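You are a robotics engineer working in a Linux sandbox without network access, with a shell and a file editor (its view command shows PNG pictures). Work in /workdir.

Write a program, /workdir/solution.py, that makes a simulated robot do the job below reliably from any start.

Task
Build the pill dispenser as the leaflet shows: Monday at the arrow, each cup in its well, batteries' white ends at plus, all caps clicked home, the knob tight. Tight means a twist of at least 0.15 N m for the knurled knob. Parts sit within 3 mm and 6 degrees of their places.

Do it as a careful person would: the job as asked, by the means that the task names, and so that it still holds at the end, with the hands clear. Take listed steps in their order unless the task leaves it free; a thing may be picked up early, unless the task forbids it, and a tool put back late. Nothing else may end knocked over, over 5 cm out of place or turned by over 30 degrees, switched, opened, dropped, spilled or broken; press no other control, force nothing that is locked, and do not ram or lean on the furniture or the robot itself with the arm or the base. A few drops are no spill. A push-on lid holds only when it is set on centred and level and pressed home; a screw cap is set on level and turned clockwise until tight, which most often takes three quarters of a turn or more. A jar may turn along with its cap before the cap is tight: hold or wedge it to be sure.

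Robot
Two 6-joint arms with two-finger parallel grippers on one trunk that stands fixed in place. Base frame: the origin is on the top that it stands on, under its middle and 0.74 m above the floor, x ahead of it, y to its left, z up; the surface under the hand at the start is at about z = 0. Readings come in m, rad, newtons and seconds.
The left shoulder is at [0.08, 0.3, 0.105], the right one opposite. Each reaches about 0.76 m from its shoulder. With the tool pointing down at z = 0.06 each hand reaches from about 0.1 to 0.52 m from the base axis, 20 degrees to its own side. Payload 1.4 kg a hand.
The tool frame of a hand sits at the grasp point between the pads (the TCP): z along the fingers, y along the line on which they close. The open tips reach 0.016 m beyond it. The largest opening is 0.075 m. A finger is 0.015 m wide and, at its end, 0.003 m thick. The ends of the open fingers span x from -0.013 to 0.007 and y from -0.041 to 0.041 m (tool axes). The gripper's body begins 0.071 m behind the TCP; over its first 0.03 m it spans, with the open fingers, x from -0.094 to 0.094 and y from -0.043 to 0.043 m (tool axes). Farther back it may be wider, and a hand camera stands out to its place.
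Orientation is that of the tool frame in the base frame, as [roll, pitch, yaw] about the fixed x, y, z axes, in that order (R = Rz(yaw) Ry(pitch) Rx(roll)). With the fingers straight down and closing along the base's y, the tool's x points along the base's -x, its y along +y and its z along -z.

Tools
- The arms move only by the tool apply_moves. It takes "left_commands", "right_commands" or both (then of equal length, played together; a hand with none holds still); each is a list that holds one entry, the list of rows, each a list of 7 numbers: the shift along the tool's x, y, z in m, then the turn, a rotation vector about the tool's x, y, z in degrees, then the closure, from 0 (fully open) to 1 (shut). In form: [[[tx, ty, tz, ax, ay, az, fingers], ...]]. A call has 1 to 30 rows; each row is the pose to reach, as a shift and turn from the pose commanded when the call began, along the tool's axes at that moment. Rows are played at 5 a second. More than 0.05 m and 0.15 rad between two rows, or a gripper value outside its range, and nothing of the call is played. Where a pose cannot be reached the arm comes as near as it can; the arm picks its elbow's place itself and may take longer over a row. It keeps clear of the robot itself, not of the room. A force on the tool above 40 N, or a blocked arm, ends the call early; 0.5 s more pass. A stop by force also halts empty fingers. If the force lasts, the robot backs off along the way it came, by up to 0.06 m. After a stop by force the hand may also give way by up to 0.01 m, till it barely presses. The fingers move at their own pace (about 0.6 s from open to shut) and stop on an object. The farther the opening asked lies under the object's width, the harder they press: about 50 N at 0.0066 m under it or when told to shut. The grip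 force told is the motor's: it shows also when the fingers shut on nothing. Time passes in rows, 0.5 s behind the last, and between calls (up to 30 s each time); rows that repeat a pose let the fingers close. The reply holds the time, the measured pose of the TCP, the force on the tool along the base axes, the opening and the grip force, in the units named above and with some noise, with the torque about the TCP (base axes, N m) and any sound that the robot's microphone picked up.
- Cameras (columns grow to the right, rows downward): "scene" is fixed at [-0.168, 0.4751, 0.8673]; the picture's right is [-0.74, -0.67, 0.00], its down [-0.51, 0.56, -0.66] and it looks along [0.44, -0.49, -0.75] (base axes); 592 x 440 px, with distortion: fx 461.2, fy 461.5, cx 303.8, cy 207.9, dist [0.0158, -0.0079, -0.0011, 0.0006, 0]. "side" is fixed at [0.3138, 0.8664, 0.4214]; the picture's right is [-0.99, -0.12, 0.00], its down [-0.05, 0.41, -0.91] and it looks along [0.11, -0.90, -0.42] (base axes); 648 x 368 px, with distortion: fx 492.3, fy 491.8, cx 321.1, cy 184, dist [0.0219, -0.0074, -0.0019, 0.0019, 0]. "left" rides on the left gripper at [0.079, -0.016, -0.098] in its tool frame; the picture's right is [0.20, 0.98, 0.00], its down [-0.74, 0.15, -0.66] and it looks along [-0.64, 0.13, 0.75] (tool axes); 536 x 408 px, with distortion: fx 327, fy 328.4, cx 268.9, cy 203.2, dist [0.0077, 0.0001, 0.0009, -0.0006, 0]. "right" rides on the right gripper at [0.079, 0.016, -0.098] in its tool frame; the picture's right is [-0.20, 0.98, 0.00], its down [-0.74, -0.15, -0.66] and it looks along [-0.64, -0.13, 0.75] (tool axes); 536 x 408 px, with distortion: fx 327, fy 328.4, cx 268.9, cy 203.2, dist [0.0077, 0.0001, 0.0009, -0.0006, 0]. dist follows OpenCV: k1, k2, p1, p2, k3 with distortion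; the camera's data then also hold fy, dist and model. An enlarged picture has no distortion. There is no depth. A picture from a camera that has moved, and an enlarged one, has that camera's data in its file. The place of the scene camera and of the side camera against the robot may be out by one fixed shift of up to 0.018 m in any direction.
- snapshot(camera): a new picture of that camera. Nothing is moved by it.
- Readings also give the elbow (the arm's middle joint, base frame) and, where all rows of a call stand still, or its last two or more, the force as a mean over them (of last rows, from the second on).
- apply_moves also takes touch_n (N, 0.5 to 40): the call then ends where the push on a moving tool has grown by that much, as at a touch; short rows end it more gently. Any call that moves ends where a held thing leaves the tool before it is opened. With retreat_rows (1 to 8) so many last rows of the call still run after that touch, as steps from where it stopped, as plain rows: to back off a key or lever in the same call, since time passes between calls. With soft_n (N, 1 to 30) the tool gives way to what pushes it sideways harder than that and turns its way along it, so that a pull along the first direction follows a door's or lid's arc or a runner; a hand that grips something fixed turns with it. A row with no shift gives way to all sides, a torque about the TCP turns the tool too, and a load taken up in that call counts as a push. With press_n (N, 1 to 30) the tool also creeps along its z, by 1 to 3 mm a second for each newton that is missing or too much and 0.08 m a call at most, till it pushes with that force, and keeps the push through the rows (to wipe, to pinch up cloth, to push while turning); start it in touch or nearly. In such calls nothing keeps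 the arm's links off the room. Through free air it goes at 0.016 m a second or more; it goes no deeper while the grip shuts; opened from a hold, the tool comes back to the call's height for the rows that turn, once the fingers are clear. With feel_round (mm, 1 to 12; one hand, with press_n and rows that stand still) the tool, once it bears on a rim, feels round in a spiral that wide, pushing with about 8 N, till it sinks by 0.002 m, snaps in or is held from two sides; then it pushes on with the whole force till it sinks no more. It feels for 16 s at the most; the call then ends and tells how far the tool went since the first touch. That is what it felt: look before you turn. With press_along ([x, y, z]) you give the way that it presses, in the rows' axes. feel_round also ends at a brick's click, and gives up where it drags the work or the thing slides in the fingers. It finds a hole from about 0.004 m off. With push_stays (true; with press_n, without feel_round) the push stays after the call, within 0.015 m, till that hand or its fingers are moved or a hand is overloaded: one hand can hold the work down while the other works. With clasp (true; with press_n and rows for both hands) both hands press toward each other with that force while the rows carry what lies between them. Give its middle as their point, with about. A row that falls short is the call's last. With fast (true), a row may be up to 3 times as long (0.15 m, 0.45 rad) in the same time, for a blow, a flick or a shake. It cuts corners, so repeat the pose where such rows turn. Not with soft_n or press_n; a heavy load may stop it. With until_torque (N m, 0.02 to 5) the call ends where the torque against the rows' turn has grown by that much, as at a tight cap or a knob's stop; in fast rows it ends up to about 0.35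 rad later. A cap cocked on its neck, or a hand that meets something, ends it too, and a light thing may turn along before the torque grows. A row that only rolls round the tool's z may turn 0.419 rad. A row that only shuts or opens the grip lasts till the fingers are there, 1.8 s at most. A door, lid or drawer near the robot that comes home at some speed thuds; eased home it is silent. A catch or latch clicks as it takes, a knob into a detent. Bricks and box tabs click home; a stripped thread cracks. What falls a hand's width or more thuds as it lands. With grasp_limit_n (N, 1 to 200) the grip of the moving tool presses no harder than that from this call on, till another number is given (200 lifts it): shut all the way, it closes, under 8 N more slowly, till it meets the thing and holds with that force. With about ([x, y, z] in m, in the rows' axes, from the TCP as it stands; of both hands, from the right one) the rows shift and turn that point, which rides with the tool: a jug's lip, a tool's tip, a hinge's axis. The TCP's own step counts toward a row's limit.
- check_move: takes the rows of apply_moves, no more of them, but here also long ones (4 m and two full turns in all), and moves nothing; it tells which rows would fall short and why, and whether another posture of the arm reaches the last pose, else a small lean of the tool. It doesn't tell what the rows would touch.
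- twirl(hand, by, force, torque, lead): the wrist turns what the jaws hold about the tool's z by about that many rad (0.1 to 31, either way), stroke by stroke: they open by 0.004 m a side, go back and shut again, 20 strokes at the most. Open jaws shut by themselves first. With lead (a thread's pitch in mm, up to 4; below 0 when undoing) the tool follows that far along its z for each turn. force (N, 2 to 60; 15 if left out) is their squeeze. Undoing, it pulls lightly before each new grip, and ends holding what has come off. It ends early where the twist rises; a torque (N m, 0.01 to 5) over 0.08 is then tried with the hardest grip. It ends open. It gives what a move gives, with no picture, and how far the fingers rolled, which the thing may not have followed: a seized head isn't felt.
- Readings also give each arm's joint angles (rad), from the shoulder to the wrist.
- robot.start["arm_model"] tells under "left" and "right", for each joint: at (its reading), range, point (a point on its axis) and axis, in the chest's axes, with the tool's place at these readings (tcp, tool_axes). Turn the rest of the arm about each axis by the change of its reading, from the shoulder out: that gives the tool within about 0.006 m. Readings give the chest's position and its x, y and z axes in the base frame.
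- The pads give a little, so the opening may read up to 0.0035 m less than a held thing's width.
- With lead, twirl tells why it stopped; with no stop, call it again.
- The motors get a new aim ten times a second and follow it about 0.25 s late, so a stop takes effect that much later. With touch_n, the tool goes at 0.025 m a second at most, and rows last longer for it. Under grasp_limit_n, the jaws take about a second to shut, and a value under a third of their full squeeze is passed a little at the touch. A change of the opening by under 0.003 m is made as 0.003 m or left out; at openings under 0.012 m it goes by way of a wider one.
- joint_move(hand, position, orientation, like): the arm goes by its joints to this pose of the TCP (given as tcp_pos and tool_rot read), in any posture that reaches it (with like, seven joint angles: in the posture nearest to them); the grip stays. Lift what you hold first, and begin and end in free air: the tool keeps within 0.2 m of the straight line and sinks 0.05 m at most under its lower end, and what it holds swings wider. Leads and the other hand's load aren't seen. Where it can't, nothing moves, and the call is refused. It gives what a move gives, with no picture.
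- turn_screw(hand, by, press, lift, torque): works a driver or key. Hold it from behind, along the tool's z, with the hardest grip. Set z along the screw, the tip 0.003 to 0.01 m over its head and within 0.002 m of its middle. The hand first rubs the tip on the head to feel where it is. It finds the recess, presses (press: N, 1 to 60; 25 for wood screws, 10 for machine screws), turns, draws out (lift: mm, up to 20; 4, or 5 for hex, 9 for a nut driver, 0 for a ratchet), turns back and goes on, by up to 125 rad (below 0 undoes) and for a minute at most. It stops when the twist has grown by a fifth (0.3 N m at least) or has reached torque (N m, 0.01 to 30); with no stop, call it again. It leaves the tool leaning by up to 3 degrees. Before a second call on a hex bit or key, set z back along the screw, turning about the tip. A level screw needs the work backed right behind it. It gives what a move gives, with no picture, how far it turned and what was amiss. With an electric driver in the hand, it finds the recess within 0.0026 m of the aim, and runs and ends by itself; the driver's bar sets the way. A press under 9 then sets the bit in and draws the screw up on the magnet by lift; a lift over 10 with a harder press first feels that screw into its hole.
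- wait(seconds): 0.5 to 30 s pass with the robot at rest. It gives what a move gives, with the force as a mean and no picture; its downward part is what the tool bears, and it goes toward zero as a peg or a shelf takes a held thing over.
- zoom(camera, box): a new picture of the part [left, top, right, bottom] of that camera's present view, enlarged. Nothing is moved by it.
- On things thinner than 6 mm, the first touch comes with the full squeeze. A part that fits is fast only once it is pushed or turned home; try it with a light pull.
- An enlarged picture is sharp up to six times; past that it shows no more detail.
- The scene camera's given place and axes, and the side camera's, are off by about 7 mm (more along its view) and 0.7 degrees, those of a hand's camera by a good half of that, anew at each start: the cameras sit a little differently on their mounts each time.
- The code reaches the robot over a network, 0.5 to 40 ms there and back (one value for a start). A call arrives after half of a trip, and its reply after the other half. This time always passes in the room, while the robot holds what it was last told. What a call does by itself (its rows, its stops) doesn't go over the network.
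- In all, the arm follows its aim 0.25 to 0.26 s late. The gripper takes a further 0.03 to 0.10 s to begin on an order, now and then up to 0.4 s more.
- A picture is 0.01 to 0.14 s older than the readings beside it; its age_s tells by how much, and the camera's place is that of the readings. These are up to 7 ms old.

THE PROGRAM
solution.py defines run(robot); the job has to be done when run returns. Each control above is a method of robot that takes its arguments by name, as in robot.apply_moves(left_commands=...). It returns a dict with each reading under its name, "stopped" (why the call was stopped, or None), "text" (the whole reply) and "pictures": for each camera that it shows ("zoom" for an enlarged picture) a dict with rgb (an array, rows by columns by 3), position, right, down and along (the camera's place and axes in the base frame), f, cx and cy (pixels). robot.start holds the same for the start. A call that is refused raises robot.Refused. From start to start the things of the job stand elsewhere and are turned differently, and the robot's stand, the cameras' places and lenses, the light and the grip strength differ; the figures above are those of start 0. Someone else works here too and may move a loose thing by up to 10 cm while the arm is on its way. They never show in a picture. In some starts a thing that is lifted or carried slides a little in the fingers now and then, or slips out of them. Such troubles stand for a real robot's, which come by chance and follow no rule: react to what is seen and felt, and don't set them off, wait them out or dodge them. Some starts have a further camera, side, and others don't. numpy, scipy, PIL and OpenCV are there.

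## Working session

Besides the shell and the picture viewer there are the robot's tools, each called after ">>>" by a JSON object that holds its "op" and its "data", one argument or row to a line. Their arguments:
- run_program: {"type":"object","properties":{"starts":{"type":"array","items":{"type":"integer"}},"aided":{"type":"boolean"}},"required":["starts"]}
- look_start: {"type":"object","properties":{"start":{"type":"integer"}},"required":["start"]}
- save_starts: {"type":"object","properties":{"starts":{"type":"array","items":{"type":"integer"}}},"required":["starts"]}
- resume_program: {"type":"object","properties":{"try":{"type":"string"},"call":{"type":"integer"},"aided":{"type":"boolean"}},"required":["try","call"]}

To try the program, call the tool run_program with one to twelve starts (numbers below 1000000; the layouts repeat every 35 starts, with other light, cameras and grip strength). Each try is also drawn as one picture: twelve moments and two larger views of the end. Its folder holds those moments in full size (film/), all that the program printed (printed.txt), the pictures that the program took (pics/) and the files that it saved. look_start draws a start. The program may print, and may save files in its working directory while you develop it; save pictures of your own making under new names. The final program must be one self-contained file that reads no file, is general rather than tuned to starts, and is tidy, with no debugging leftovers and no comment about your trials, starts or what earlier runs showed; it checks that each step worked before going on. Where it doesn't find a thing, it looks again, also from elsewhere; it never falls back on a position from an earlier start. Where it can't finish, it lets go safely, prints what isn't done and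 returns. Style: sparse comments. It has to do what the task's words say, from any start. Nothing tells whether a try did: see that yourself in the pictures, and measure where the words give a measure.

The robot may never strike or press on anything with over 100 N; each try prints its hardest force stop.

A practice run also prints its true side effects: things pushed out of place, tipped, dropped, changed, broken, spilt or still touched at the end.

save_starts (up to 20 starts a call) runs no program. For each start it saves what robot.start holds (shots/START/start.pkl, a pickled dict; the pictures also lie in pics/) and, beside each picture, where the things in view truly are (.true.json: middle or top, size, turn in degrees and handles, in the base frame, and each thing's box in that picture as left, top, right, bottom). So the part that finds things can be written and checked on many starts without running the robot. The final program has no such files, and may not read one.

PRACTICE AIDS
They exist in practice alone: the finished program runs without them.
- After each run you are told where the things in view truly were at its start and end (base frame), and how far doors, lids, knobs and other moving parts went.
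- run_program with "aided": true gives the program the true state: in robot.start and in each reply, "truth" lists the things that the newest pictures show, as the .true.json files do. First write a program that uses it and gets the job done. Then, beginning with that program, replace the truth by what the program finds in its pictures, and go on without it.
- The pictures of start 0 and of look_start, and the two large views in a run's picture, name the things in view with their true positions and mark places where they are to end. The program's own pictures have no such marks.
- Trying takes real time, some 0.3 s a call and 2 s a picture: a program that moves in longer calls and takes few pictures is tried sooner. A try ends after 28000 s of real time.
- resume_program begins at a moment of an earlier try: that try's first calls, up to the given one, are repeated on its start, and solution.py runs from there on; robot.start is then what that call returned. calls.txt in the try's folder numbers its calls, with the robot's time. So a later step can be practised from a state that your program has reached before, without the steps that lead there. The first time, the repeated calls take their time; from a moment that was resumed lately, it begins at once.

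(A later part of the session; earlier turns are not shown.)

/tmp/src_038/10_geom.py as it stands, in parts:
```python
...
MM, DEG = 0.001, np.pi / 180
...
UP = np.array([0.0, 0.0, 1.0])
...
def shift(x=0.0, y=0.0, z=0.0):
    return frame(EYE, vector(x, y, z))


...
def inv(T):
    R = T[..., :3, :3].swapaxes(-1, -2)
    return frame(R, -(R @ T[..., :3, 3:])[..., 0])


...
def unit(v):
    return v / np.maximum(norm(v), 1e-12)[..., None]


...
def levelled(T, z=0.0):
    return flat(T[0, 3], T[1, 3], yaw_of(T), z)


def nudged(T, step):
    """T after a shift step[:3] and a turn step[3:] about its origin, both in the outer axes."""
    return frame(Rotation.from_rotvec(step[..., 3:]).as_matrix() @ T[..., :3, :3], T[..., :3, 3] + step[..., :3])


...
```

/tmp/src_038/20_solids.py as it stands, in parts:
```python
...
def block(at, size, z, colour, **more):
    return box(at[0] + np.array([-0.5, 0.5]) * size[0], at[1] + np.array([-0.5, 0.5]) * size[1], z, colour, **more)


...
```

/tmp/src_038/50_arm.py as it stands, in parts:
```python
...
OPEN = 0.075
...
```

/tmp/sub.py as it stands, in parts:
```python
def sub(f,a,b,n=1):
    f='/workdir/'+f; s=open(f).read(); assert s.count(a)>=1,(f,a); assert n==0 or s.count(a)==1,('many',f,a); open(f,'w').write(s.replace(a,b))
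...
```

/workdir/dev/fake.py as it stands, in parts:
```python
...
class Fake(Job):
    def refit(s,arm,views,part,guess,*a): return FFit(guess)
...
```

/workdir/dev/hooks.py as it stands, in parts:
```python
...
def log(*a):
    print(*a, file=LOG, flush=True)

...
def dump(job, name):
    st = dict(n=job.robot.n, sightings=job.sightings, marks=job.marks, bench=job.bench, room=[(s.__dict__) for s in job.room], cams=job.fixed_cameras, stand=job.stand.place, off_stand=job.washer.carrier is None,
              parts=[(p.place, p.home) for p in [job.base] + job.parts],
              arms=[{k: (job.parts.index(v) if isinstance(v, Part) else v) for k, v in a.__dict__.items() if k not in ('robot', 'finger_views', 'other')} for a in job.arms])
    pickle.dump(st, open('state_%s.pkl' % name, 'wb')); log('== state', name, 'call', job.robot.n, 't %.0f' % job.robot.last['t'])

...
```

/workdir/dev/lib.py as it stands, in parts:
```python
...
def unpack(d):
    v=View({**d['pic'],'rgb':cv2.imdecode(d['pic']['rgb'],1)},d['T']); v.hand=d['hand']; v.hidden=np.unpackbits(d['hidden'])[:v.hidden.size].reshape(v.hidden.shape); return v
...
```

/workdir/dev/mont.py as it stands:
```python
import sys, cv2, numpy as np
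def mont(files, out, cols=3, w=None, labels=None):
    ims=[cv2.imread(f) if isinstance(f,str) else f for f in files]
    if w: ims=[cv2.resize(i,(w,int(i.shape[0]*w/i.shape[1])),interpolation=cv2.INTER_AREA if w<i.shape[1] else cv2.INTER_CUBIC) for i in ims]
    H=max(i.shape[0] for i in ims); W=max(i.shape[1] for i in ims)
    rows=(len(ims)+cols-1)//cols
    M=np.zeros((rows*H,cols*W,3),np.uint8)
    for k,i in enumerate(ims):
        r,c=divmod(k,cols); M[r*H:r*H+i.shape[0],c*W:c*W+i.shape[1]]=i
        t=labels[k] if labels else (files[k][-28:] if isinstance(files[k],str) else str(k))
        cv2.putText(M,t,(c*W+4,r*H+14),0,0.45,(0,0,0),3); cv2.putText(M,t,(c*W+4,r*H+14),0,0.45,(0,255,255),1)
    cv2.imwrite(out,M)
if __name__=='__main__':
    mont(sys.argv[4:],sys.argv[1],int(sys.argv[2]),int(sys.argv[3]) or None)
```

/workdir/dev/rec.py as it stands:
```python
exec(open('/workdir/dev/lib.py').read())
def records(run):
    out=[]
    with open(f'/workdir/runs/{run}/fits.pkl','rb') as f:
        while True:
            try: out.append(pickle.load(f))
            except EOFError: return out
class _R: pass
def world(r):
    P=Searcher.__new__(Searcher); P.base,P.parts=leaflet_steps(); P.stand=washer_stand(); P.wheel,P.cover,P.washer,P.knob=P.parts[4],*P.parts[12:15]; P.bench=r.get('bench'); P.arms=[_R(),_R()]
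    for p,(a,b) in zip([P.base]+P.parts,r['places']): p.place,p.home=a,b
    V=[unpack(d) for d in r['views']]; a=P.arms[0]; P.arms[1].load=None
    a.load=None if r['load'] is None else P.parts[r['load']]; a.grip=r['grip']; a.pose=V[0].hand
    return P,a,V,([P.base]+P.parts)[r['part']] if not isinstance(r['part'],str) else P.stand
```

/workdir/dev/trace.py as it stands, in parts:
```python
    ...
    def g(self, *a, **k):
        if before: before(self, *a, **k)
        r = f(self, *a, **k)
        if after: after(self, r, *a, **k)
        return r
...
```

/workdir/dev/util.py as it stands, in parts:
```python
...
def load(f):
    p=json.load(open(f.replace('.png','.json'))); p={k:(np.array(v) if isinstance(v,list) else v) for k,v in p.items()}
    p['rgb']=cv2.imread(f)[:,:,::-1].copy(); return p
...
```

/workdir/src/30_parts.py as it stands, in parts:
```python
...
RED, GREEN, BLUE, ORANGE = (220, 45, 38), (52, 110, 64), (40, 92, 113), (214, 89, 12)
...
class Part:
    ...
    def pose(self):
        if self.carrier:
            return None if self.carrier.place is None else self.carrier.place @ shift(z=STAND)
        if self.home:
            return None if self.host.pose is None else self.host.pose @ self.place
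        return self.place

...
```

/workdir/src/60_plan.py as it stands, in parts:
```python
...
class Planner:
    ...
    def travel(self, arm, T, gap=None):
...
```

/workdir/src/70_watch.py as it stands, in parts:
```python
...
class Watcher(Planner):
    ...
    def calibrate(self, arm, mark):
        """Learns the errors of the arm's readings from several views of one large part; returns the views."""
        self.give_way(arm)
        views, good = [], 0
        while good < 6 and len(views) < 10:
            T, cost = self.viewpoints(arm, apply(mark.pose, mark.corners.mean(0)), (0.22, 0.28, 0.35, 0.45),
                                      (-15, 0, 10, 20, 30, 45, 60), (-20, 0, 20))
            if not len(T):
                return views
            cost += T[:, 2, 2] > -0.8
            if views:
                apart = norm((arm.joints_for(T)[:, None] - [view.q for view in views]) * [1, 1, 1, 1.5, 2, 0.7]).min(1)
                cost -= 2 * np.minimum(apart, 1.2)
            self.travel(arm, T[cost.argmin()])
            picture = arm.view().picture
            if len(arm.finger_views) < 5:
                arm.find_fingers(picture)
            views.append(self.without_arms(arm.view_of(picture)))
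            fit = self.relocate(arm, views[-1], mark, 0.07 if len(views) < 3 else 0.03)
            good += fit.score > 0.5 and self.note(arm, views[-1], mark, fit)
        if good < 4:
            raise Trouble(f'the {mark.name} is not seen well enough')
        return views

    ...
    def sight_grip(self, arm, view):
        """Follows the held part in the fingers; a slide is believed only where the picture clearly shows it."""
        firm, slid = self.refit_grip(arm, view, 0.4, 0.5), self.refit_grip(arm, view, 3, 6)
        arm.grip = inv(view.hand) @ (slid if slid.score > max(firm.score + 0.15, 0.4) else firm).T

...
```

```bash
cd /workdir; export OMP_NUM_THREADS=1; python - <<'EOF'
exec(open('/workdir/dev/sub.py').read())
sub('src/70_watch.py',"            self.travel(arm, T[cost.argmin()])\n","            self.travel(arm, T[cost.argmin()], OPEN)\n")
EOF
cat > /tmp/c.py <<'EOF'
import glob,re
print('run    '+' '.join('%4s'%n for n in 'srv b0 b1 lens htch whl c c c c c c c covr wash knob tigh lid'.split()))
for d in sorted(glob.glob('/workdir/runs/04[12]_*')+glob.glob('/workdir/runs/038_*')):
    c=[0]+[int(m[1]) for m in re.finditer(r'== state \S+ call (\d+)',open(d+'/log.txt').read())]
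    print(d[14:17],d[-3:],' '.join('%4d'%(b-a) for a,b in zip(c,c[1:])))
EOF
python /tmp/c.py; python dev/snapstat.py runs/04[12]_* 2>&1 | tail -30
```

```text
run     srv   b0   b1 lens htch  whl    c    c    c    c    c    c    c covr wash knob tigh  lid
038 105  103  136  148   79   84   82   83   74   70   78   76  113   76  103   74   65  245   72
038 106  107   78  143   78   87   79   76   72   79   77  132   76   80  156  108   56  145   73
038 109  126   75  161   81   84   81   73   90   72   79   72   78   70  107   64   60  145   65
038 110   77   79   71   82   86   81   74   74   72   70   76   74   70  101   62   85  285   65
038 111  204  112   77   92   84   75   70   76   70   72   70   72   78  101   76   85  285   76
038 112  118   80  303   75  147   73  111   74   79   78  146   70   74  138   67   62  145   73
038 114  105  140   78   79
038 118  134   79   80   99  319   84   81   75   75   76   98   74   92  168   71   67  365   72
038 120   97   75   71   81   81   77   68   78   74   76   70   74   74  165   68   58  145   73
038 122  148  136   75  153   81   73   72   73   72   76   68  166   74  103   70  124  145   65
038 123   83   74  146   83   81   94   70  103   74   95   82   76   80   99   70  117  225   71
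038 125  172  223  103   84   85  120   75   80   76   85   85   81  110  118   74   61  205  446
041 142   91   79   73   81   86   84  101   80   74   76  138  140   72  170   71   70  155   71
041 143  132   77   75  101  111   77   70   76   76   78   74   70   76  167   68   60  145   71
041 148  160   81   77   83   81   77   95   74   79   74  142   72   74  632   68   56  145   79
041 150   85   80  142   81   85   77   99   70   74   81   77   68   70   99   70   65  205   80
041 151  103  139   79   87  153   75   78   74   68   74   74   78   78  169  102   56  195   81
041 152   93   73   73   77   85   79   80   70  103   79   76   76   74  177  120   54  175   71
041 154   77   84   82   96  167   87   76   76   82   74   70   86   74   95   70  130  145   79
041 156  146   73   80   96   85  110   79   81   71   79   77   85   75  104   77   61  175   77
041 159  116   77   77   85   81   73   70  103   81   72  132   70   78  468   71   81  165   73
041 161   87   77  178   83   90   79   74   72   78   82   76   74   82  105   84  124  145   65
041 162  104   71   75  168   88   76   73   70   68   70   74   74   70   95   68   65  305   69
041 163   94   77   75   77   83   79   76   70   94   74   90   73   76  108   73   69  265   95
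042 149  112  144   84   75  225  128   77   76   74   70   76   74   80  103   74  113  255   76
042 164   90   73   77   77  177   77   72   70   74   74   68   74   76  101  102  130  145  147
042 165   85   97  148  110  153   83   77  110   79   78  146   78   80  173   88   66  145   73
042 166  184   78   83   83   86   75   76   74   72   72   76   70   76   98   73   71  275   81
042 167  106   76   74   84  103   71   77   79   97   83   83   84   74  167   76   65  175   79
042 168   95   73   73   77   88   86   84   76   80   70   88   84   78  173   72   60  145   77
042 169  189  150   79   75   89  186   70   81   75   84   76   70   72  165   62   87  225   71
042 170   85  149   73   81   90   80   74   72   76   76   74   78   80   97  207  128  145   73
042 171  125   81  169   83   83   83   73   70  108   85   93   78   86  103   70   81  195   73
042 172   81   79  148  114  105   77   79   80   85   70  103   73   81  170   79   79  175   73
042 173  229   83   79   83   83   79   76   79   78   74   80   76   72  161   64   58  155  141
042 174   92   71   72   85   81   79   73   74   73   80  138   68  116  173   79   57  185  207
```

```bash
cd /workdir; awk '/== state 14t/{f=1} f' runs/042_start174/log.txt | grep -v 'grip \|catch up' | cut -c1-150; echo; awk '/== state 14t/{f=1} f' runs/042_start173/log.txt | grep  '##\|push\|heard' | cut -c1-150;  awk '/== state 14t/{f=1} f' runs/042_start164/log.txt | grep  '##\|push\|heard' | cut -c1-150
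```

```text
== state 14t call 1596 t 1026
## window lid left tilt 20 shunned 0 final True call 1598 t 1026 real 2721 cpu 100
  1602 refit window lid 0.92 n 153 [ 10.8   3.4  -0.5 |  0.1  0.0   1.7]
  1612 lower True to 16.0 [ -2.0  -1.0  13.6 | -0.3  0.7  -0.0] [-0.9 -0.4  0.4]
  1613 refit window lid 0.82 n 200 [ -0.2  -0.3   0.7 |  0.2 -0.1  -0.0]
  1619 lower True to 1.5 [ -2.5  -0.1  -1.0 | -0.1  0.4   0.1] [2.8 0.4 3.4]
  1629 refit window lid 0.71 n 170 [ -0.1  -0.4   0.1 |  0.1 -0.0   1.1]
  1636 refit cover 0.58 n 591 [ -0.9   0.4   0.2 | -0.0  0.2   0.7]
    seen rel [ -1.8  -1.7  40.9 | -0.5  0.7  -1.0] 
  1644 lower True to 10.0 [  0.2  -1.5  12.8 | -0.1 -0.1   0.1] [ 2.  -1.2  2.4]
  1646 refit cover 0.61 n 439 [ -0.2  -0.9  -0.5 | -0.1  0.1  -0.1]
    seen rel [  0.5  -0.8  12.9 | -0.1 -0.0   0.1] 
  1656 lower False to -5.0 [  0.6  -0.8   5.0 | -0.0 -0.3  -0.1] [-1.9  0.5  5.5]
  1664 lower True to 10.0 [ -0.3   0.4   5.9 |  0.2  0.4   0.2] [ 1.4 -1.2  1.8]
  1666 refit cover 0.59 n 437 [  0.4   1.0  -0.0 | -0.0  0.2   0.2]
    seen rel [ -1.0  -0.6   5.6 |  0.2  0.3  -0.1] 
  1680 lower False to -5.0 [ -0.1  -0.5   4.9 | -0.1 -0.2   0.2] [-2.   1.6  5. ]
  1688 lower True to 10.0 [ -1.5  -0.0   8.3 |  0.1  0.2   0.0] [ 1.2 -1.1  1.3]
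  1690 refit cover 0.60 n 459 [ -0.1  -0.3  -0.3 | -0.1  0.2  -0.1]
    seen rel [ -1.4   0.1   8.2 |  0.1  0.2   0.0] 
  1702 lower False to -5.0 [ -0.1  -0.4   5.1 | -0.0 -0.2  -0.2] [-0.2  0.   5.9]
  1708 lower True to 10.0 [ -0.7   0.0   9.4 |  0.0  0.1  -0.0] [ 1.4 -1.5  0.8]
  1710 refit cover 0.62 n 458 [ -0.6  -0.4  -0.3 | -0.0  0.2  -0.0]
    seen rel [ -0.3   0.3   9.5 | -0.1  0.2  -0.0] 
  1724 lower False to -5.0 [  1.8  -1.0   5.1 | -0.3 -0.4   0.0] [1.4 0.4 6.2]
  1730 lower True to 10.0 [ -0.8  -1.0   8.7 |  0.1  0.1   0.0] [ 0.2 -0.7  1.7]
  1732 refit cover 0.60 n 476 [ -0.4  -0.5   0.0 | -0.0  0.2  -0.1]
    seen rel [ -0.3  -0.5   8.4 |  0.1  0.1   0.1] 
  1738 lower False to -5.0 [  1.3  -1.4   5.9 | -0.2 -0.5   0.1] [ 3.7 -2.8  2.2]
  1744 lower True to 10.0 [  0.4  -0.1   9.4 |  0.1 -0.1   0.1] [ 4.5 -3.1  2.1]
  1746 refit cover 0.60 n 461 [ -0.0  -0.0  -0.3 | -0.1  0.2  -0.0]
    seen rel [  0.4  -0.2   9.5 |  0.1 -0.1   0.1] 
  1754 lower False to -5.0 [  0.6  -0.4   5.0 | -0.1 -0.3  -0.2] [ 1.2 -1.8  6.8]
  1760 lower True to 10.0 [  0.1   0.1   9.4 |  0.0  0.2  -0.1] [ 0.5 -0.5  1.4]
  1762 refit cover 0.62 n 463 [  0.1   0.3  -0.3 | -0.0  0.2   0.1]
    seen rel [ -0.1  -0.3   9.5 | -0.1  0.2  -0.3] 
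  1770 lower False to -5.0 [ -0.2  -0.0   5.7 | -0.3 -0.3  -0.1] [ 3.4 -3.1  4.9]
  1776 lower True to 10.0 [ -1.1   0.1   9.2 |  0.0  0.0  -0.2] [-3.2  2.1 -0.8]
  1778 refit cover 0.61 n 454 [ -0.2   0.5  -0.5 |  0.0  0.3   0.1]
    seen rel [ -0.9  -0.4   8.6 |  0.1  0.0  -0.2] 
  1792 lower False to -5.0 [  0.9   0.5   1.4 | -0.2 -0.4   0.4] [ 1.5 -1.1  4.7]
  1794 refit cover 0.59 n 418 [ -0.1  -0.2   0.0 | -0.1  0.3   0.1]
    seen rel [ -2.3   0.3   0.8 | -0.2 -0.4   0.2] 
   [1796 apply_moves] heard: snap
  push 12 [ -0.2  -0.5  -0.6 |  0.0  0.2   0.3]
  done 
== state 15 call 1803 t 1108
END real 2923 cpu 106

## window lid left tilt 12 shunned 0 final False call 1614 t 1151 real 2765 cpu 142
## window lid right tilt 12 shunned 0 final True call 1683 t 1192 real 2825 cpu 145
   [1743 apply_moves] heard: snap
  push 12 [ -0.2   0.8  -1.0 |  0.2  0.2   0.2]
## window lid left tilt 6 shunned 0 final False call 1562 t 1060 real 2712 cpu 140
## window lid right tilt 12 shunned 0 final True call 1631 t 1096 real 2764 cpu 141
   [1697 apply_moves] heard: snap
  push 12 [  0.2   0.3  -1.1 | -0.1  0.1  -0.1]
```

```bash
cd /workdir; R=runs/042_start174; ls $R/fit_1646* $R/fit_1794* $R/fit_1629*; python dev/mont.py v/a.jpg 3 620 $R/fit_1629a_windowlid.jpg $R/fit_1646a_cover.jpg $R/fit_1646b_cover.jpg $R/fit_1646a_held.jpg $R/fit_1794b_cover.jpg $R/fit_1794a_held.jpg; grep -A3 -E '^  (1629|1636|1646|1794) ' $R/log.txt | grep -E 'grip|took' | cut -c1-120
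```

```text
runs/042_start174/fit_1629a_windowlid.jpg
runs/042_start174/fit_1646a_cover.jpg
runs/042_start174/fit_1646a_held.jpg
runs/042_start174/fit_1646a_heldloose.jpg
runs/042_start174/fit_1646b_cover.jpg
runs/042_start174/fit_1794a_cover.jpg
runs/042_start174/fit_1794a_held.jpg
runs/042_start174/fit_1794a_heldloose.jpg
runs/042_start174/fit_1794b_cover.jpg
  took: gap 13.3 grip vs plan [ -1.1  -0.4  -0.3 | -0.3  0.2  -0.9]
  1636 grip 0.51 n 95 [  0.1  -0.0   0.1 |  0.0 -0.1   0.1] gap 13.3
  1636 grip loose 0.50 n 92 [ -2.8  -0.0   1.0 |  0.0  0.1   0.0] gap 13.3
  1646 grip 0.62 n 117 [ -0.0  -0.0  -0.0 | -0.0 -0.0   0.0] gap 13.3
  1646 grip loose 0.66 n 116 [ -3.0   0.0   1.0 | -0.1  0.1   0.1] gap 13.3
  1794 grip 0.61 n 118 [ -0.1  -0.0   0.0 |  0.0 -0.0   0.1] gap 13.3
  1794 grip loose 0.62 n 115 [ -2.9  -0.0   1.1 |  0.0  0.3   0.0] gap 13.3
```

View /workdir/v/a.jpg

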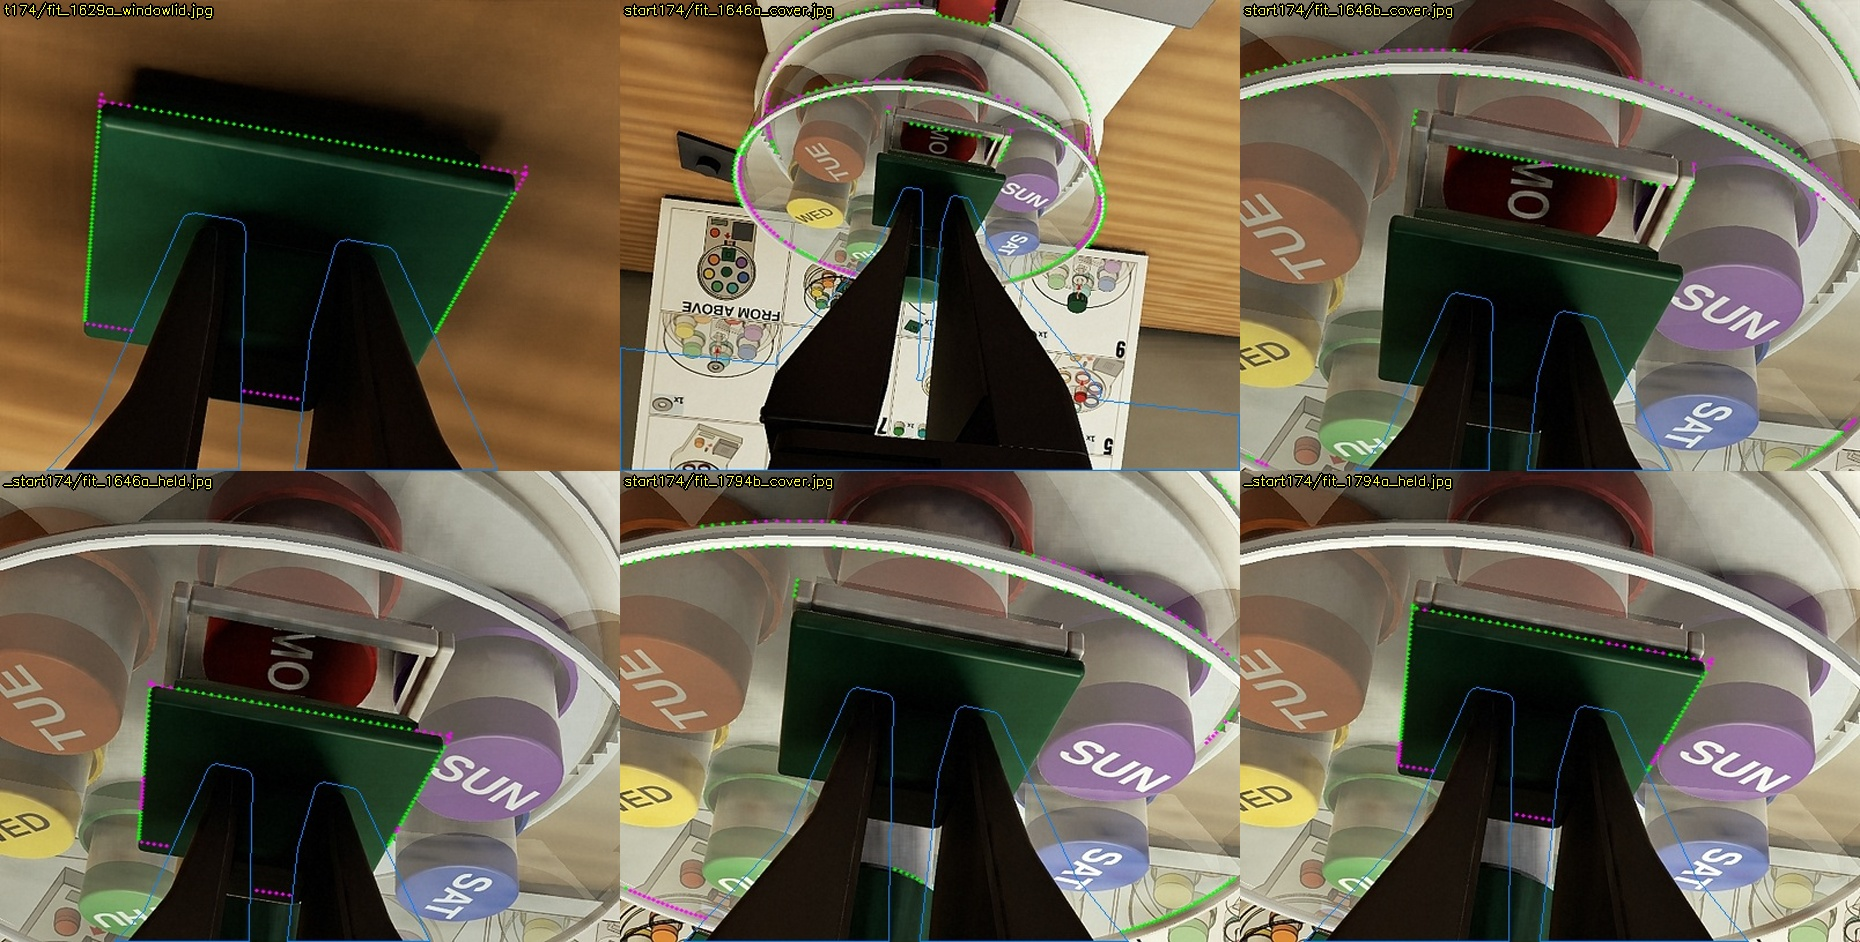

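```bash
cd /workdir; export OMP_NUM_THREADS=1; cat dev/snapstat.py | head -30; cat > /tmp/d.py <<'EOF'
import glob,re,numpy as np,collections
np.set_printoptions(precision=1,suppress=True,linewidth=200)
S=collections.defaultdict(list)
for d in sorted(glob.glob('/workdir/runs/04[12]_*')+glob.glob('/workdir/runs/038_*')):
    name=None;n=0
    for l in open(d+'/log.txt'):
        if l.startswith('## ') and 'tilt' in l:
            name=re.match(r'## (.*?) (left|right) tilt (-?\d+)',l); tilt=int(name[3]); name=name[1]; name='cup' if name.endswith(' cup') else name; n=0;last=None
        elif 'seen rel' in l: last=[float(x) for x in re.findall(r'-?\d+\.\d',l)[:6]]; n+=1
        elif l.startswith('  done') and name: S[name].append((d[-3:],tilt,n,last)); name=None
for k,v in S.items():
    a=np.array([x[3] for x in v]); r=np.hypot(a[:,0],a[:,1]); n=np.array([x[2] for x in v])
    print(k,len(v),'xy pct',np.percentile(r,[50,90,100]),'z',np.percentile(a[:,2],[0,50,100]),'sights',np.bincount(n))
for x in S['window lid']: print(x)
EOF
python /tmp/d.py; grep -h -A12 '"window lid"' shots/0/*scene*.true.json 2>/dev/null | head -20; ls shots | head -3
```

```text
import re,glob,sys,collections,numpy as np
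R=collections.defaultdict(list); A=collections.defaultdict(list)
for f in sorted(sum([glob.glob(f'/workdir/runs/{p}_*/log.txt') for p in sys.argv[1:]],[])):
    name=None; rel=None; L=open(f).read().split('\n'); n=0
    for i,l in enumerate(L):
        m=re.match(r'## (.*?) (left|right) tilt (-?\d+)',l)
        if m:
            name=m[1]; tilt=int(m[3]); n=0
        if re.match(r'  \d+ lower (True|False) to -',l) and name and 'to -12.5' not in l: n+=1
        if l.startswith('  done') and name: A['cup' if 'day' in name else name].append(n)
        m=re.match(r'    seen rel \[(.*?)\|',l)
        if m: rel=[float(x) for x in m[1].split()]
        if l.startswith('  push 12'):
            j=i; ok='snap' in L[i-1]; F=12
            while not ok and (L[j+1].startswith('  push') or 'heard' in L[j+1] or L[j+1].startswith('   [')):
                j+=1
                if 'snap' in L[j]: ok=True; F=int(L[j+1].split()[1]) if L[j+1].startswith('  push') else 0
            R[name].append((rel[2],ok,F,np.hypot(*rel[:2]),f.split('/')[3],tilt))
for k,v in R.items():
    print(k,'ok z:',sorted(x[0] for x in v if x[1])); print('   forces',collections.Counter(x[2] for x in v if x[1])); print('   fail:',[(x[0],round(x[3],1),x[4],x[5]) for x in v if not x[1]])
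for k,v in A.items(): print(k,sorted(collections.Counter(v).items()))
battery 72 xy pct [0.6 1.2 2.3] z [2.4 5.2 6.8] sights [ 0  0  0 71  1]
alarm lens 36 xy pct [0.7 1.4 2.1] z [-0.3  0.9  3.2] sights [ 0  0  0 35  1]
battery hatch 35 xy pct [0.4 0.6 1.1] z [0.4 0.9 6.4] sights [ 0  0  0 30  2  1  2]
cup wheel 35 xy pct [0.6 1.2 1.8] z [-0.8 -0.2  0.6] sights [ 0  0  0 32  2  1]
cup 245 xy pct [0.6 1.  3. ] z [-1.6 -0.2  4.5] sights [  0   0   0 219  20   1   5]
cover 35 xy pct [1.4 2.1 2.5] z [-0.5  0.2  0.9] sights [ 0  0  0 32  1  1  1]
washer 35 xy pct [0.8 1.5 1.6] z [1.3 5.7 9.3] sights [ 0  0  0 28  2  3  2]
knob 35 xy pct [1.5 2.4 3.6] z [6.6 7.5 8.3] sights [ 0  0  0 26  7  0  2]
window lid 35 xy pct [0.9 1.5 2.6] z [-0.7  0.3  1.1] sights [ 0  0  0 33  1  0  0  0  0  0  1]
('105', 12, 3, [0.1, 0.9, 0.8, 0.1, 0.1, -0.2])
('106', 6, 3, [0.5, -0.0, 0.8, 0.0, -0.3, -0.1])
('109', 12, 3, [0.0, -0.3, 0.6, -0.1, -0.4, 0.0])
('110', 28, 3, [1.0, -0.1, 0.7, 0.2, -0.5, -0.2])
('111', 20, 3, [-0.6, 0.5, 0.9, 0.1, 0.2, -0.2])
('112', 12, 3, [0.3, 0.8, 0.3, 0.3, -0.0, -0.1])
('118', 12, 3, [1.1, 0.5, 0.0, 0.2, -0.0, 0.1])
('120', 6, 3, [-0.1, -0.8, -0.3, -0.1, 0.1, 0.0])
('122', 12, 3, [0.8, 0.2, 0.4, 0.4, 0.0, -0.2])
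('123', 28, 3, [1.0, -0.3, 0.7, 0.2, -0.2, -0.1])
('125', 20, 3, [2.5, 0.1, -0.7, 0.0, -0.6, 0.2])
('142', 12, 3, [-0.4, -0.9, 0.4, -0.5, 0.3, -0.2])
('143', 12, 3, [0.7, 0.4, 0.0, -0.0, -0.5, 0.3])
('148', 6, 3, [-0.8, 0.1, -0.4, 0.0, 0.2, 0.0])
('150', 28, 3, [0.4, 0.8, 0.8, 0.3, -0.0, -0.1])
('151', 12, 3, [0.5, -0.2, 0.0, 0.1, -0.3, -0.2])
('152', -10, 3, [-0.3, -0.3, 1.1, -0.1, -0.1, -0.1])
('154', 12, 3, [0.0, 1.0, -0.3, 0.2, -0.1, 0.1])
('156', 12, 3, [0.9, 0.2, 0.3, -0.0, 0.3, -0.1])
('159', 12, 3, [0.6, 0.3, 0.3, -0.3, -0.3, 0.1])
('161', 6, 3, [-0.4, 0.6, 0.8, 0.5, 0.3, 0.2])
('162', 20, 3, [0.7, 0.3, -0.3, 0.3, -1.0, -0.5])
('163', 28, 4, [0.4, -1.3, 0.2, -0.9, -0.3, -0.0])
('149', 12, 3, [0.7, 0.6, 0.2, 0.2, -0.3, -0.2])
('164', 12, 3, [-0.1, 0.9, 0.0, 0.4, 0.3, -0.1])
('165', 12, 3, [0.9, 0.0, 0.3, -0.3, -0.0, -0.1])
('166', 20, 3, [-0.5, 0.8, 0.1, 0.7, 0.0, 0.6])
('167', 12, 3, [0.1, -0.2, 0.3, -0.6, -0.3, 0.1])
('168', 20, 3, [0.9, -0.1, 0.6, 0.0, -0.1, 0.0])
('169', 36, 3, [-0.6, 1.5, 0.4, 0.4, 0.3, -0.7])
('170', 36, 3, [2.6, -0.4, 0.8, -0.4, -0.2, -2.0])
('171', 20, 3, [1.1, -0.2, 0.6, -0.3, -0.4, -0.1])
('172', 12, 3, [0.7, 0.0, 0.4, -0.1, -0.0, 0.0])
('173', 12, 3, [1.4, -0.0, 0.3, 0.2, -0.2, 0.2])
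('174', 20, 10, [-2.3, 0.3, 0.8, -0.2, -0.4, 0.2])
0
1
10
```

```bash
cd /workdir; export OMP_NUM_THREADS=1; grep -h -B1 -A8 'window lid' shots/0/pics/*scene*.true.json 2>/dev/null | tr -d '\n ' | cut -c1-400; echo; cat > /tmp/e.py <<'EOF'
exec(open('/workdir/dev/rec.py').read())
out={}
for d in sorted(glob.glob('/workdir/runs/04[12]_*')+glob.glob('/workdir/runs/038_*')):
    R=records(d.split('/')[-1])
    L=[r for r in R if r['kind']=='refit' and r['part']==16]
    G=[r for r in R if r['kind']=='grip' and r['load']==15]
    C=[r for r in R if r['kind']=='refit' and r['part']==13 and r['load']==15]
    if C: out[d[-3:]]=(L,G,C)
pickle.dump(out,open('/tmp/lid.pkl','wb')); print({k:tuple(map(len,v)) for k,v in out.items()})
EOF
python /tmp/e.py; cat dev/lib.py | head -30
```

```text
{"time_s":0.0,"things":[{"name":"dispenserbase","centre":[0.36,-0.08,0.05],"size":[0.184,0.264,0.1],"yaw":-90.0,"tilt":0,"foot_top_z":[0.0,0.1],"box":[250,173,361,260]},{"name":"mondaydosecup","centre":[0.221,-0.29,0.016],"size":[0.03,0.03,0.032],"yaw":18.0,"tilt":0,"foot_top_z":[0.0,0.032],"box":[389,183,402,199]},{"name":"tuesdaydosecup","centre":[0.146,-0.115,0.016],"size":[0.03,0.03,0.032],"ya

{'105': (3, 3, 3), '106': (3, 3, 3), '109': (3, 3, 3), '110': (3, 3, 3), '111': (3, 3, 3), '112': (3, 3, 3), '118': (3, 3, 3), '120': (3, 3, 3), '122': (3, 3, 3), '123': (3, 3, 3), '125': (6, 20, 19), '142': (3, 3, 3), '143': (3, 3, 3), '148': (3, 3, 3), '150': (3, 3, 3), '151': (3, 3, 3), '152': (3, 3, 3), '154': (3, 3, 3), '156': (3, 3, 3), '159': (3, 3, 3), '161': (3, 3, 3), '162': (3, 3, 3), '163': (3, 4, 4), '149': (3, 3, 3), '164': (6, 4, 3), '165': (3, 3, 3), '166': (3, 3, 3), '167': (3, 3, 3), '168': (3, 3, 3), '169': (3, 3, 3), '170': (3, 3, 3), '171': (3, 3, 3), '172': (3, 3, 3), '173':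 (6, 4, 3), '174': (3, 10, 10)}
import sys,os; sys.path.insert(0,'/workdir/dev')
import pickle,glob,json,time
for f in sorted(glob.glob('/workdir/src/*.py')): exec(compile(open(f).read(),f,'exec'))
np.set_printoptions(precision=3,suppress=True,linewidth=200)
from mont import mont
from util import load,rect
def draw(view,fits,scale=1):
    im=cv2.resize(view.rgb[:,:,::-1],None,fx=scale,fy=scale,interpolation=cv2.INTER_CUBIC).copy()
    cs,_=cv2.findContours(cv2.resize(view.hidden,None,fx=scale,fy=scale,interpolation=cv2.INTER_NEAREST),cv2.RETR_LIST,cv2.CHAIN_APPROX_SIMPLE); cv2.drawContours(im,cs,-1,(255,128,0),1)
    for f in fits:
        for e in f.edges:
            if e.view is not view: continue
            w=e.misses(f.T,1.5)[1]
            for p,k in zip(view.pixel(apply(f.T,e.local)),w):
                cv2.circle(im,tuple(np.round(((p+0.5)*scale-0.5)*16).astype(int)),16,(0,255,0) if k>0.4 else (255,0,255),-1,cv2.LINE_AA,4)
    return im
FING=np.array([(x,y,z) for xs,ys,z in (((-9,5),(-0.5,4),17),((-30,11),(-0.5,12),-20),((-75,17),(-0.5,33),-62)) for x in xs for y in ys])*MM
def cover_fingers(view,hand,gap,pad=2.5*MM):
    for s in (-1,1):
        pts=(FING+[0,gap/2,0])*[1,s,1]
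        for a,b in ((0,8),(4,12)):
            cv2.fillConvexPoly(view.hidden,cv2.convexHull(np.round(view.pixel(apply(hand,pts[a:b]))).astype(np.int32)),1)
    body=[(x*MM,y*MM,z*MM) for x in(-95,8) for y in(-70,70) for z in(-58,-75)]
    cv2.fillConvexPoly(view.hidden,cv2.convexHull(np.round(view.pixel(apply(hand,body))).astype(np.int32)),1)
    k=int(pad*view.f/0.13)*2+1
    view.hidden=cv2.dilate(view.hidden,np.ones((k,k),np.uint8))
def dimfit(model,P,shots,free,prior=3.0,iters=4,spread=[.02]*3+[.06]*3,reach=6,verbose=True):
    """shots: dicts with views,guess,T"""
    P=dict(P); P0=dict(P)
    for it in range(iters):
```

```bash
cd /workdir; export OMP_NUM_THREADS=1; python - <<'EOF'
import json,glob
for f in glob.glob('/workdir/shots/0/pics/*scene*.true.json'):
    for t in json.load(open(f))['things']:
        if t['name'] in('window lid','alarm lens','knurled knob'): print(t)
EOF
cat > /tmp/f.py <<'EOF'
exec(open('/workdir/dev/rec.py').read())
D=pickle.load(open('/tmp/lid.pkl','rb'))
tiles=[]
for k in ['174','125','105','110','152','169','165','166']:
    r=D[k][2][1]; v=unpack(r['views'][1]); r2=D[k][0][2]; v2=unpack(r2['views'][0])
    for x in (v2,v):
        im=(255*(x.rgb[:,:,::-1]/255.)**0.6).astype(np.uint8).copy(); cv2.putText(im,k,(5,20),0,0.6,(0,255,255),2); tiles.append(cv2.resize(im,(480,365)))
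cv2.imwrite('/workdir/v/a.jpg',np.vstack([np.hstack(tiles[i:i+4]) for i in range(0,16,4)]))
EOF
python /tmp/f.py
```

```text
{'name': 'alarm lens', 'centre': [0.295, 0.334, 0.012], 'size': [0.029, 0.029, 0.024], 'yaw': -140.0, 'tilt': 0, 'foot_top_z': [0.0, 0.025], 'box': [171, 337, 188, 354]}
{'name': 'window lid', 'centre': [0.149, 0.037, 0.012], 'size': [0.042, 0.042, 0.023], 'yaw': -173.0, 'tilt': 0, 'foot_top_z': [0.0, 0.023], 'box': [320, 281, 347, 305]}
```

View /workdir/v/a.jpg

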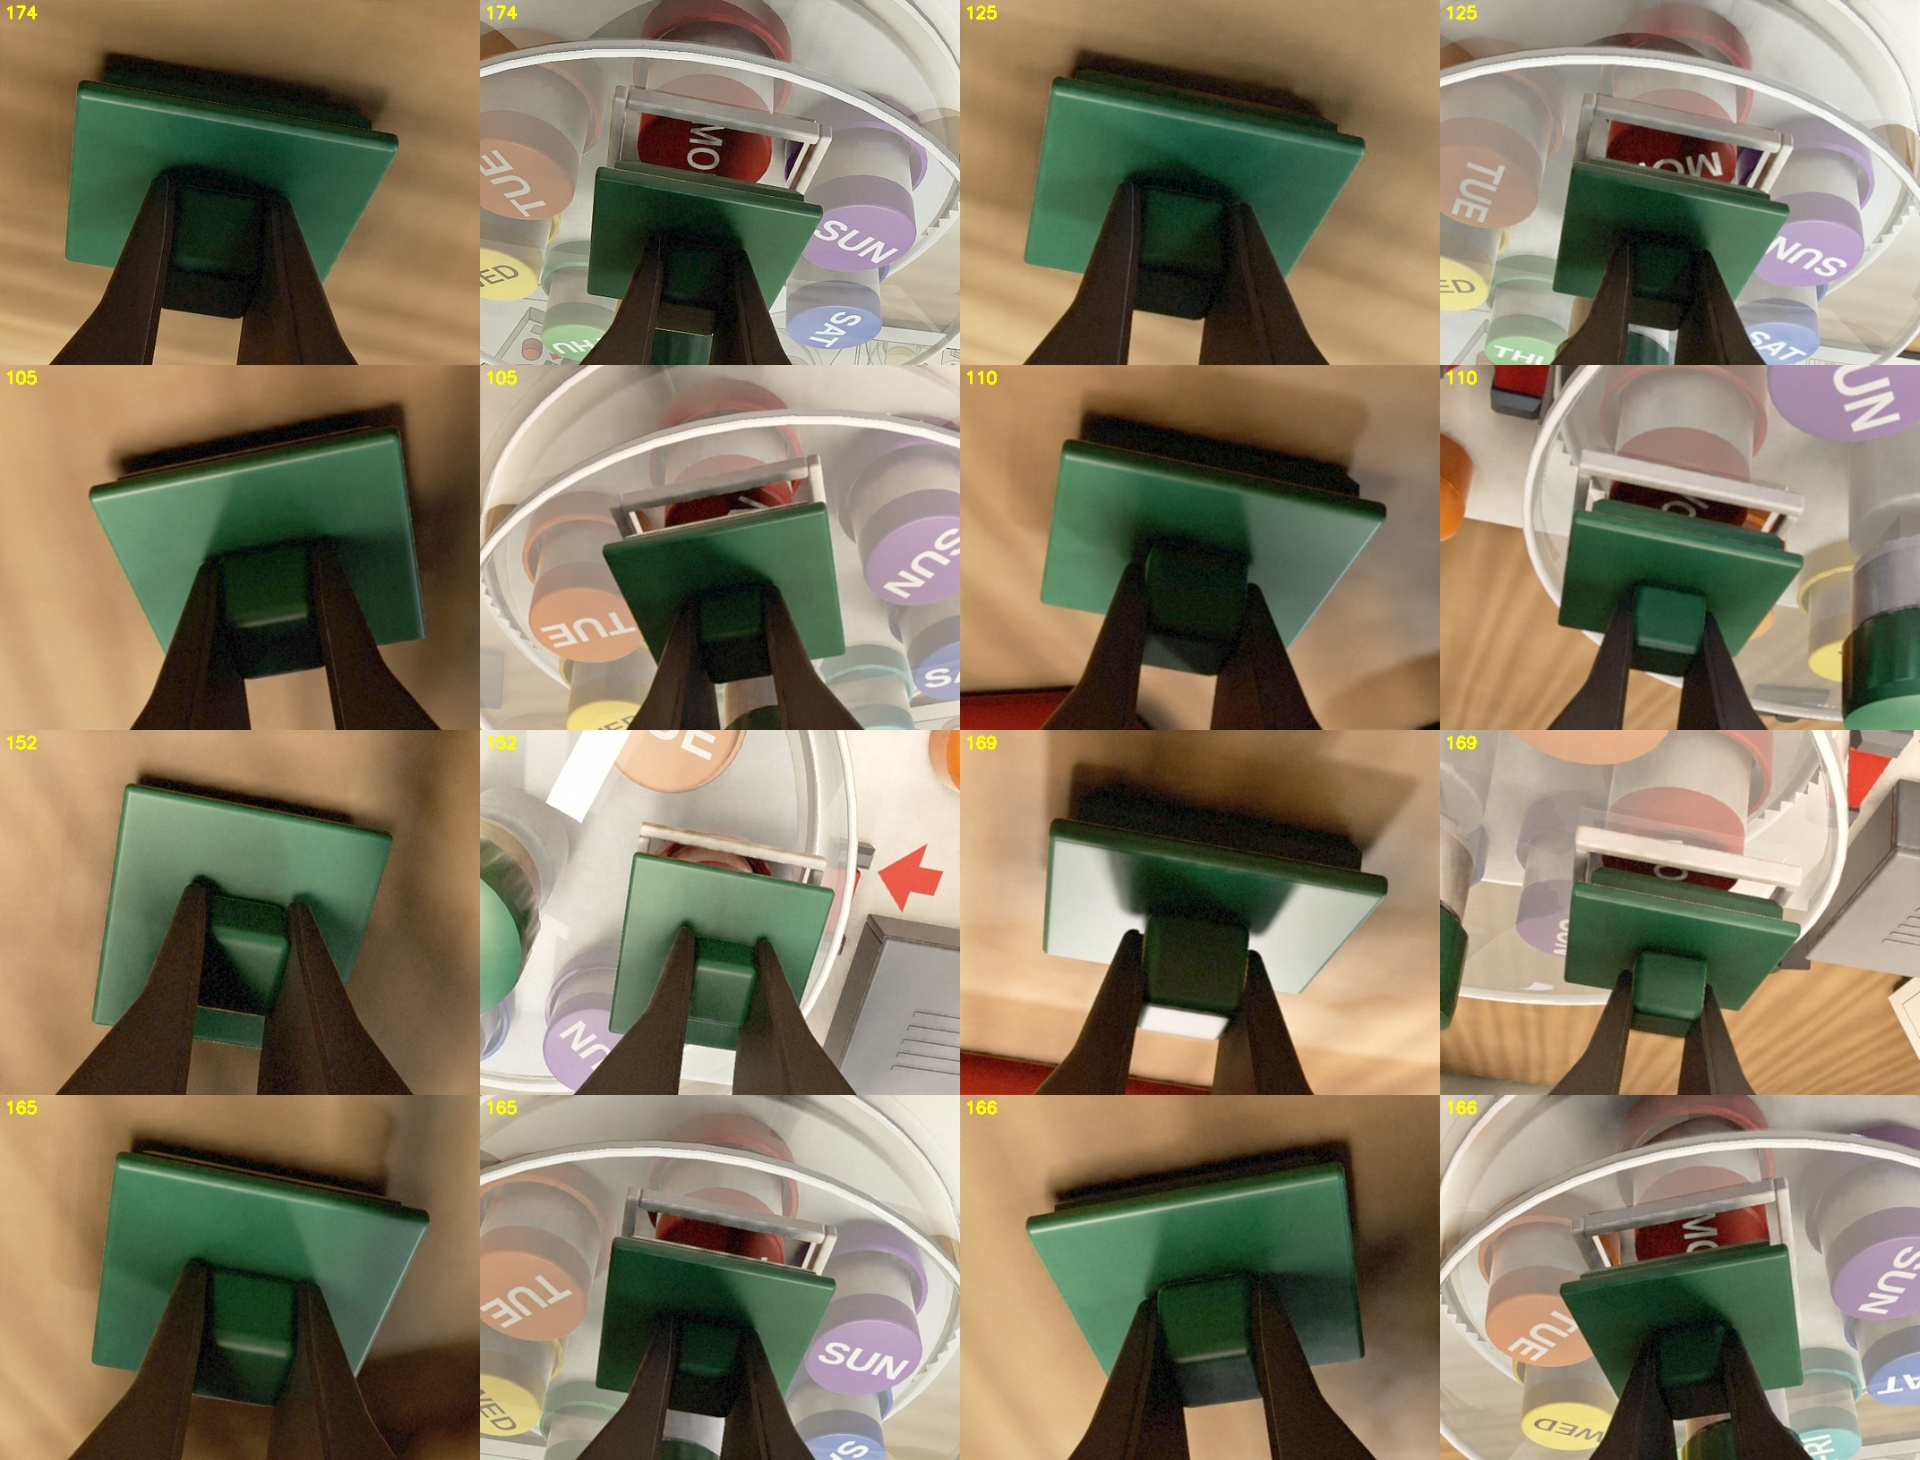

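```bash
cd /workdir; export OMP_NUM_THREADS=1 OPENBLAS_NUM_THREADS=1; cat > dev/t33.py <<'EOF'
exec(open('/workdir/dev/rec.py').read())
D=pickle.load(open('/tmp/lid.pkl','rb'))
def lid(z0,edges,fil=0.4,skirt=GREEN,w=41.8,hed='s',sw=36):
    return [block((0,0),(w,w),(z0,9),GREEN,fillet=fil,edges=edges),block((0,0),(sw,sw),(0,z0),skirt,edges=''),block((0,0),(13.4,13.4),(9,23),GREEN,fillet=1,edges=hed)]
DK=(15,35,20)
VAR={'old':lid(7.5,'sc'),'s6':lid(6,'s',0.8),'sf6dk':lid(6,'sf',0.8,DK),'sfc6dk':lid(6,'sfc',0.8,DK),'s7.5':lid(7.5,'s'),'sf6.5dk':lid(6.5,'sf',0.6,DK)}
if len(sys.argv)>2: VAR={a:eval(a) for a in sys.argv[2:]}
def chain(L,G,C,model,push=0):
    sc=[]; pose=None
    for i,r in enumerate(L):
        P,a,V,part=world(r); part.solids=model; g,*args=r['args']
        if i==1: g=nudged(levelled(pose,pose[2,3]),np.r_[push*MM*unit(V[0].hand[:2,0]),0,0,0,0])
        if i==2: g=levelled(pose,pose[2,3]); g=shift(*-(inv(V[0].hand)@g)[1,3]*V[0].hand[:3,1])@g
        f=P.refit(a,V,part,g,*args); pose=f.T; sc.append(f.score)
    grip=inv(V[0].hand)@pose
    for r in G:
        P,a,V,part=world(r); part.solids=model; a.grip=grip; P.sight_grip(a,V[0]); grip=a.grip
    hand=V[0].hand; seat=C[-1]['T']@part.seat; d=(hand@grip-seat)[:3,3]
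    x=unit(hand[:3,0]*[1,1,0]); return np.r_[d@x/MM,d@np.cross(UP,x)/MM,d[2]/MM,sc]
names=list(VAR)[int(sys.argv[1])::2]
for n in names:
    E=[];K=[]
    for k,(L,G,C) in D.items():
        L=L[-3:]; G=[g for g in G if g['n']>L[-1]['n']]; G=G[:2]+G[-1:]
        E.append([chain(L,G,C,VAR[n],p) for p in (0,-2,2)]); K.append(k)
    E=np.array(E); np.set_printoptions(precision=2)
    print(n,'mean',E[:,0].mean(0),'sd',E[:,0,:3].std(0),'spread of pushes %.2f'%np.ptp(E[:,:,0],axis=1).mean(),'off>1.5:',[(k,*np.round(e[:,0],1).tolist()) for k,e in zip(K,E) if abs(e[:,0]-np.median(E[:,0,0])).max()>1.5],flush=True)
EOF
time (python dev/t33.py 0 & python dev/t33.py 1; wait)
```

```text
s6 mean [-0.71 -0.05  0.63  0.8   0.69  0.7 ] sd [1.27 0.47 0.8 ] spread of pushes 0.34 off>1.5: [('106', -2.4, -2.7, -2.0), ('109', -1.6, -2.2, 0.4), ('125', 1.1, 0.1, 2.1), ('169', -2.7, -2.7, -2.7), ('170', -6.7, -11.7, -6.4)]
old mean [-0.9  -0.07  0.39  0.81  0.73  0.71] sd [0.79 0.31 0.43] spread of pushes 0.02 off>1.5: [('125', -2.4, -2.4, -2.4), ('169', -2.6, -2.6, -2.6), ('170', -2.6, -2.6, -2.6), ('174', 2.3, 2.3, 2.3)]
sfc6dk mean [-0.71 -0.08  0.71  0.74  0.68  0.66] sd [0.55 0.31 0.4 ] spread of pushes 0.01 off>1.5: [('125', -2.4, -2.4, -2.4), ('170', -2.2, -2.2, -2.2)]
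sf6dk mean [-0.87 -0.1   0.39  0.74  0.69  0.68] sd [1.52 0.52 1.08] spread of pushes 0.76 off>1.5: [('106', -1.1, -4.7, -1.2), ('122', -4.6, -1.1, -0.9), ('125', -7.6, -7.6, -0.4), ('143', -2.2, -2.2, -2.3), ('166', -0.6, -2.3, -0.6), ('169', -2.2, -2.2, -2.2), ('170', -2.2, -12.5, -2.9)]
s7.5 mean [-0.85 -0.08  0.26  0.82  0.72  0.71] sd [0.86 0.36 0.63] spread of pushes 0.51 off>1.5: [('106', -2.8, -3.2, -2.1), ('125', -1.9, -3.8, -0.7), ('169', -3.3, -3.3, -3.3), ('170', -3.5, -12.1, -5.6)]
sf6.5dk mean [-1.16 -0.14  0.19  0.75  0.68  0.68] sd [1.57 0.49 1.1 ] spread of pushes 0.95 off>1.5: [('106', -2.3, -4.3, -2.1), ('109', -4.1, -0.4, 0.2), ('112', -2.2, -0.3, -0.3), ('122', -4.9, -0.6, -0.5), ('125', -7.0, -7.0, -1.6), ('150', 0.9, 0.9, 0.9), ('154', -2.4, -2.4, -0.6), ('170', -2.0, -11.7, -2.6)]
real	4m8.074s
user	7m51.896s
sys	0m14.410s
```

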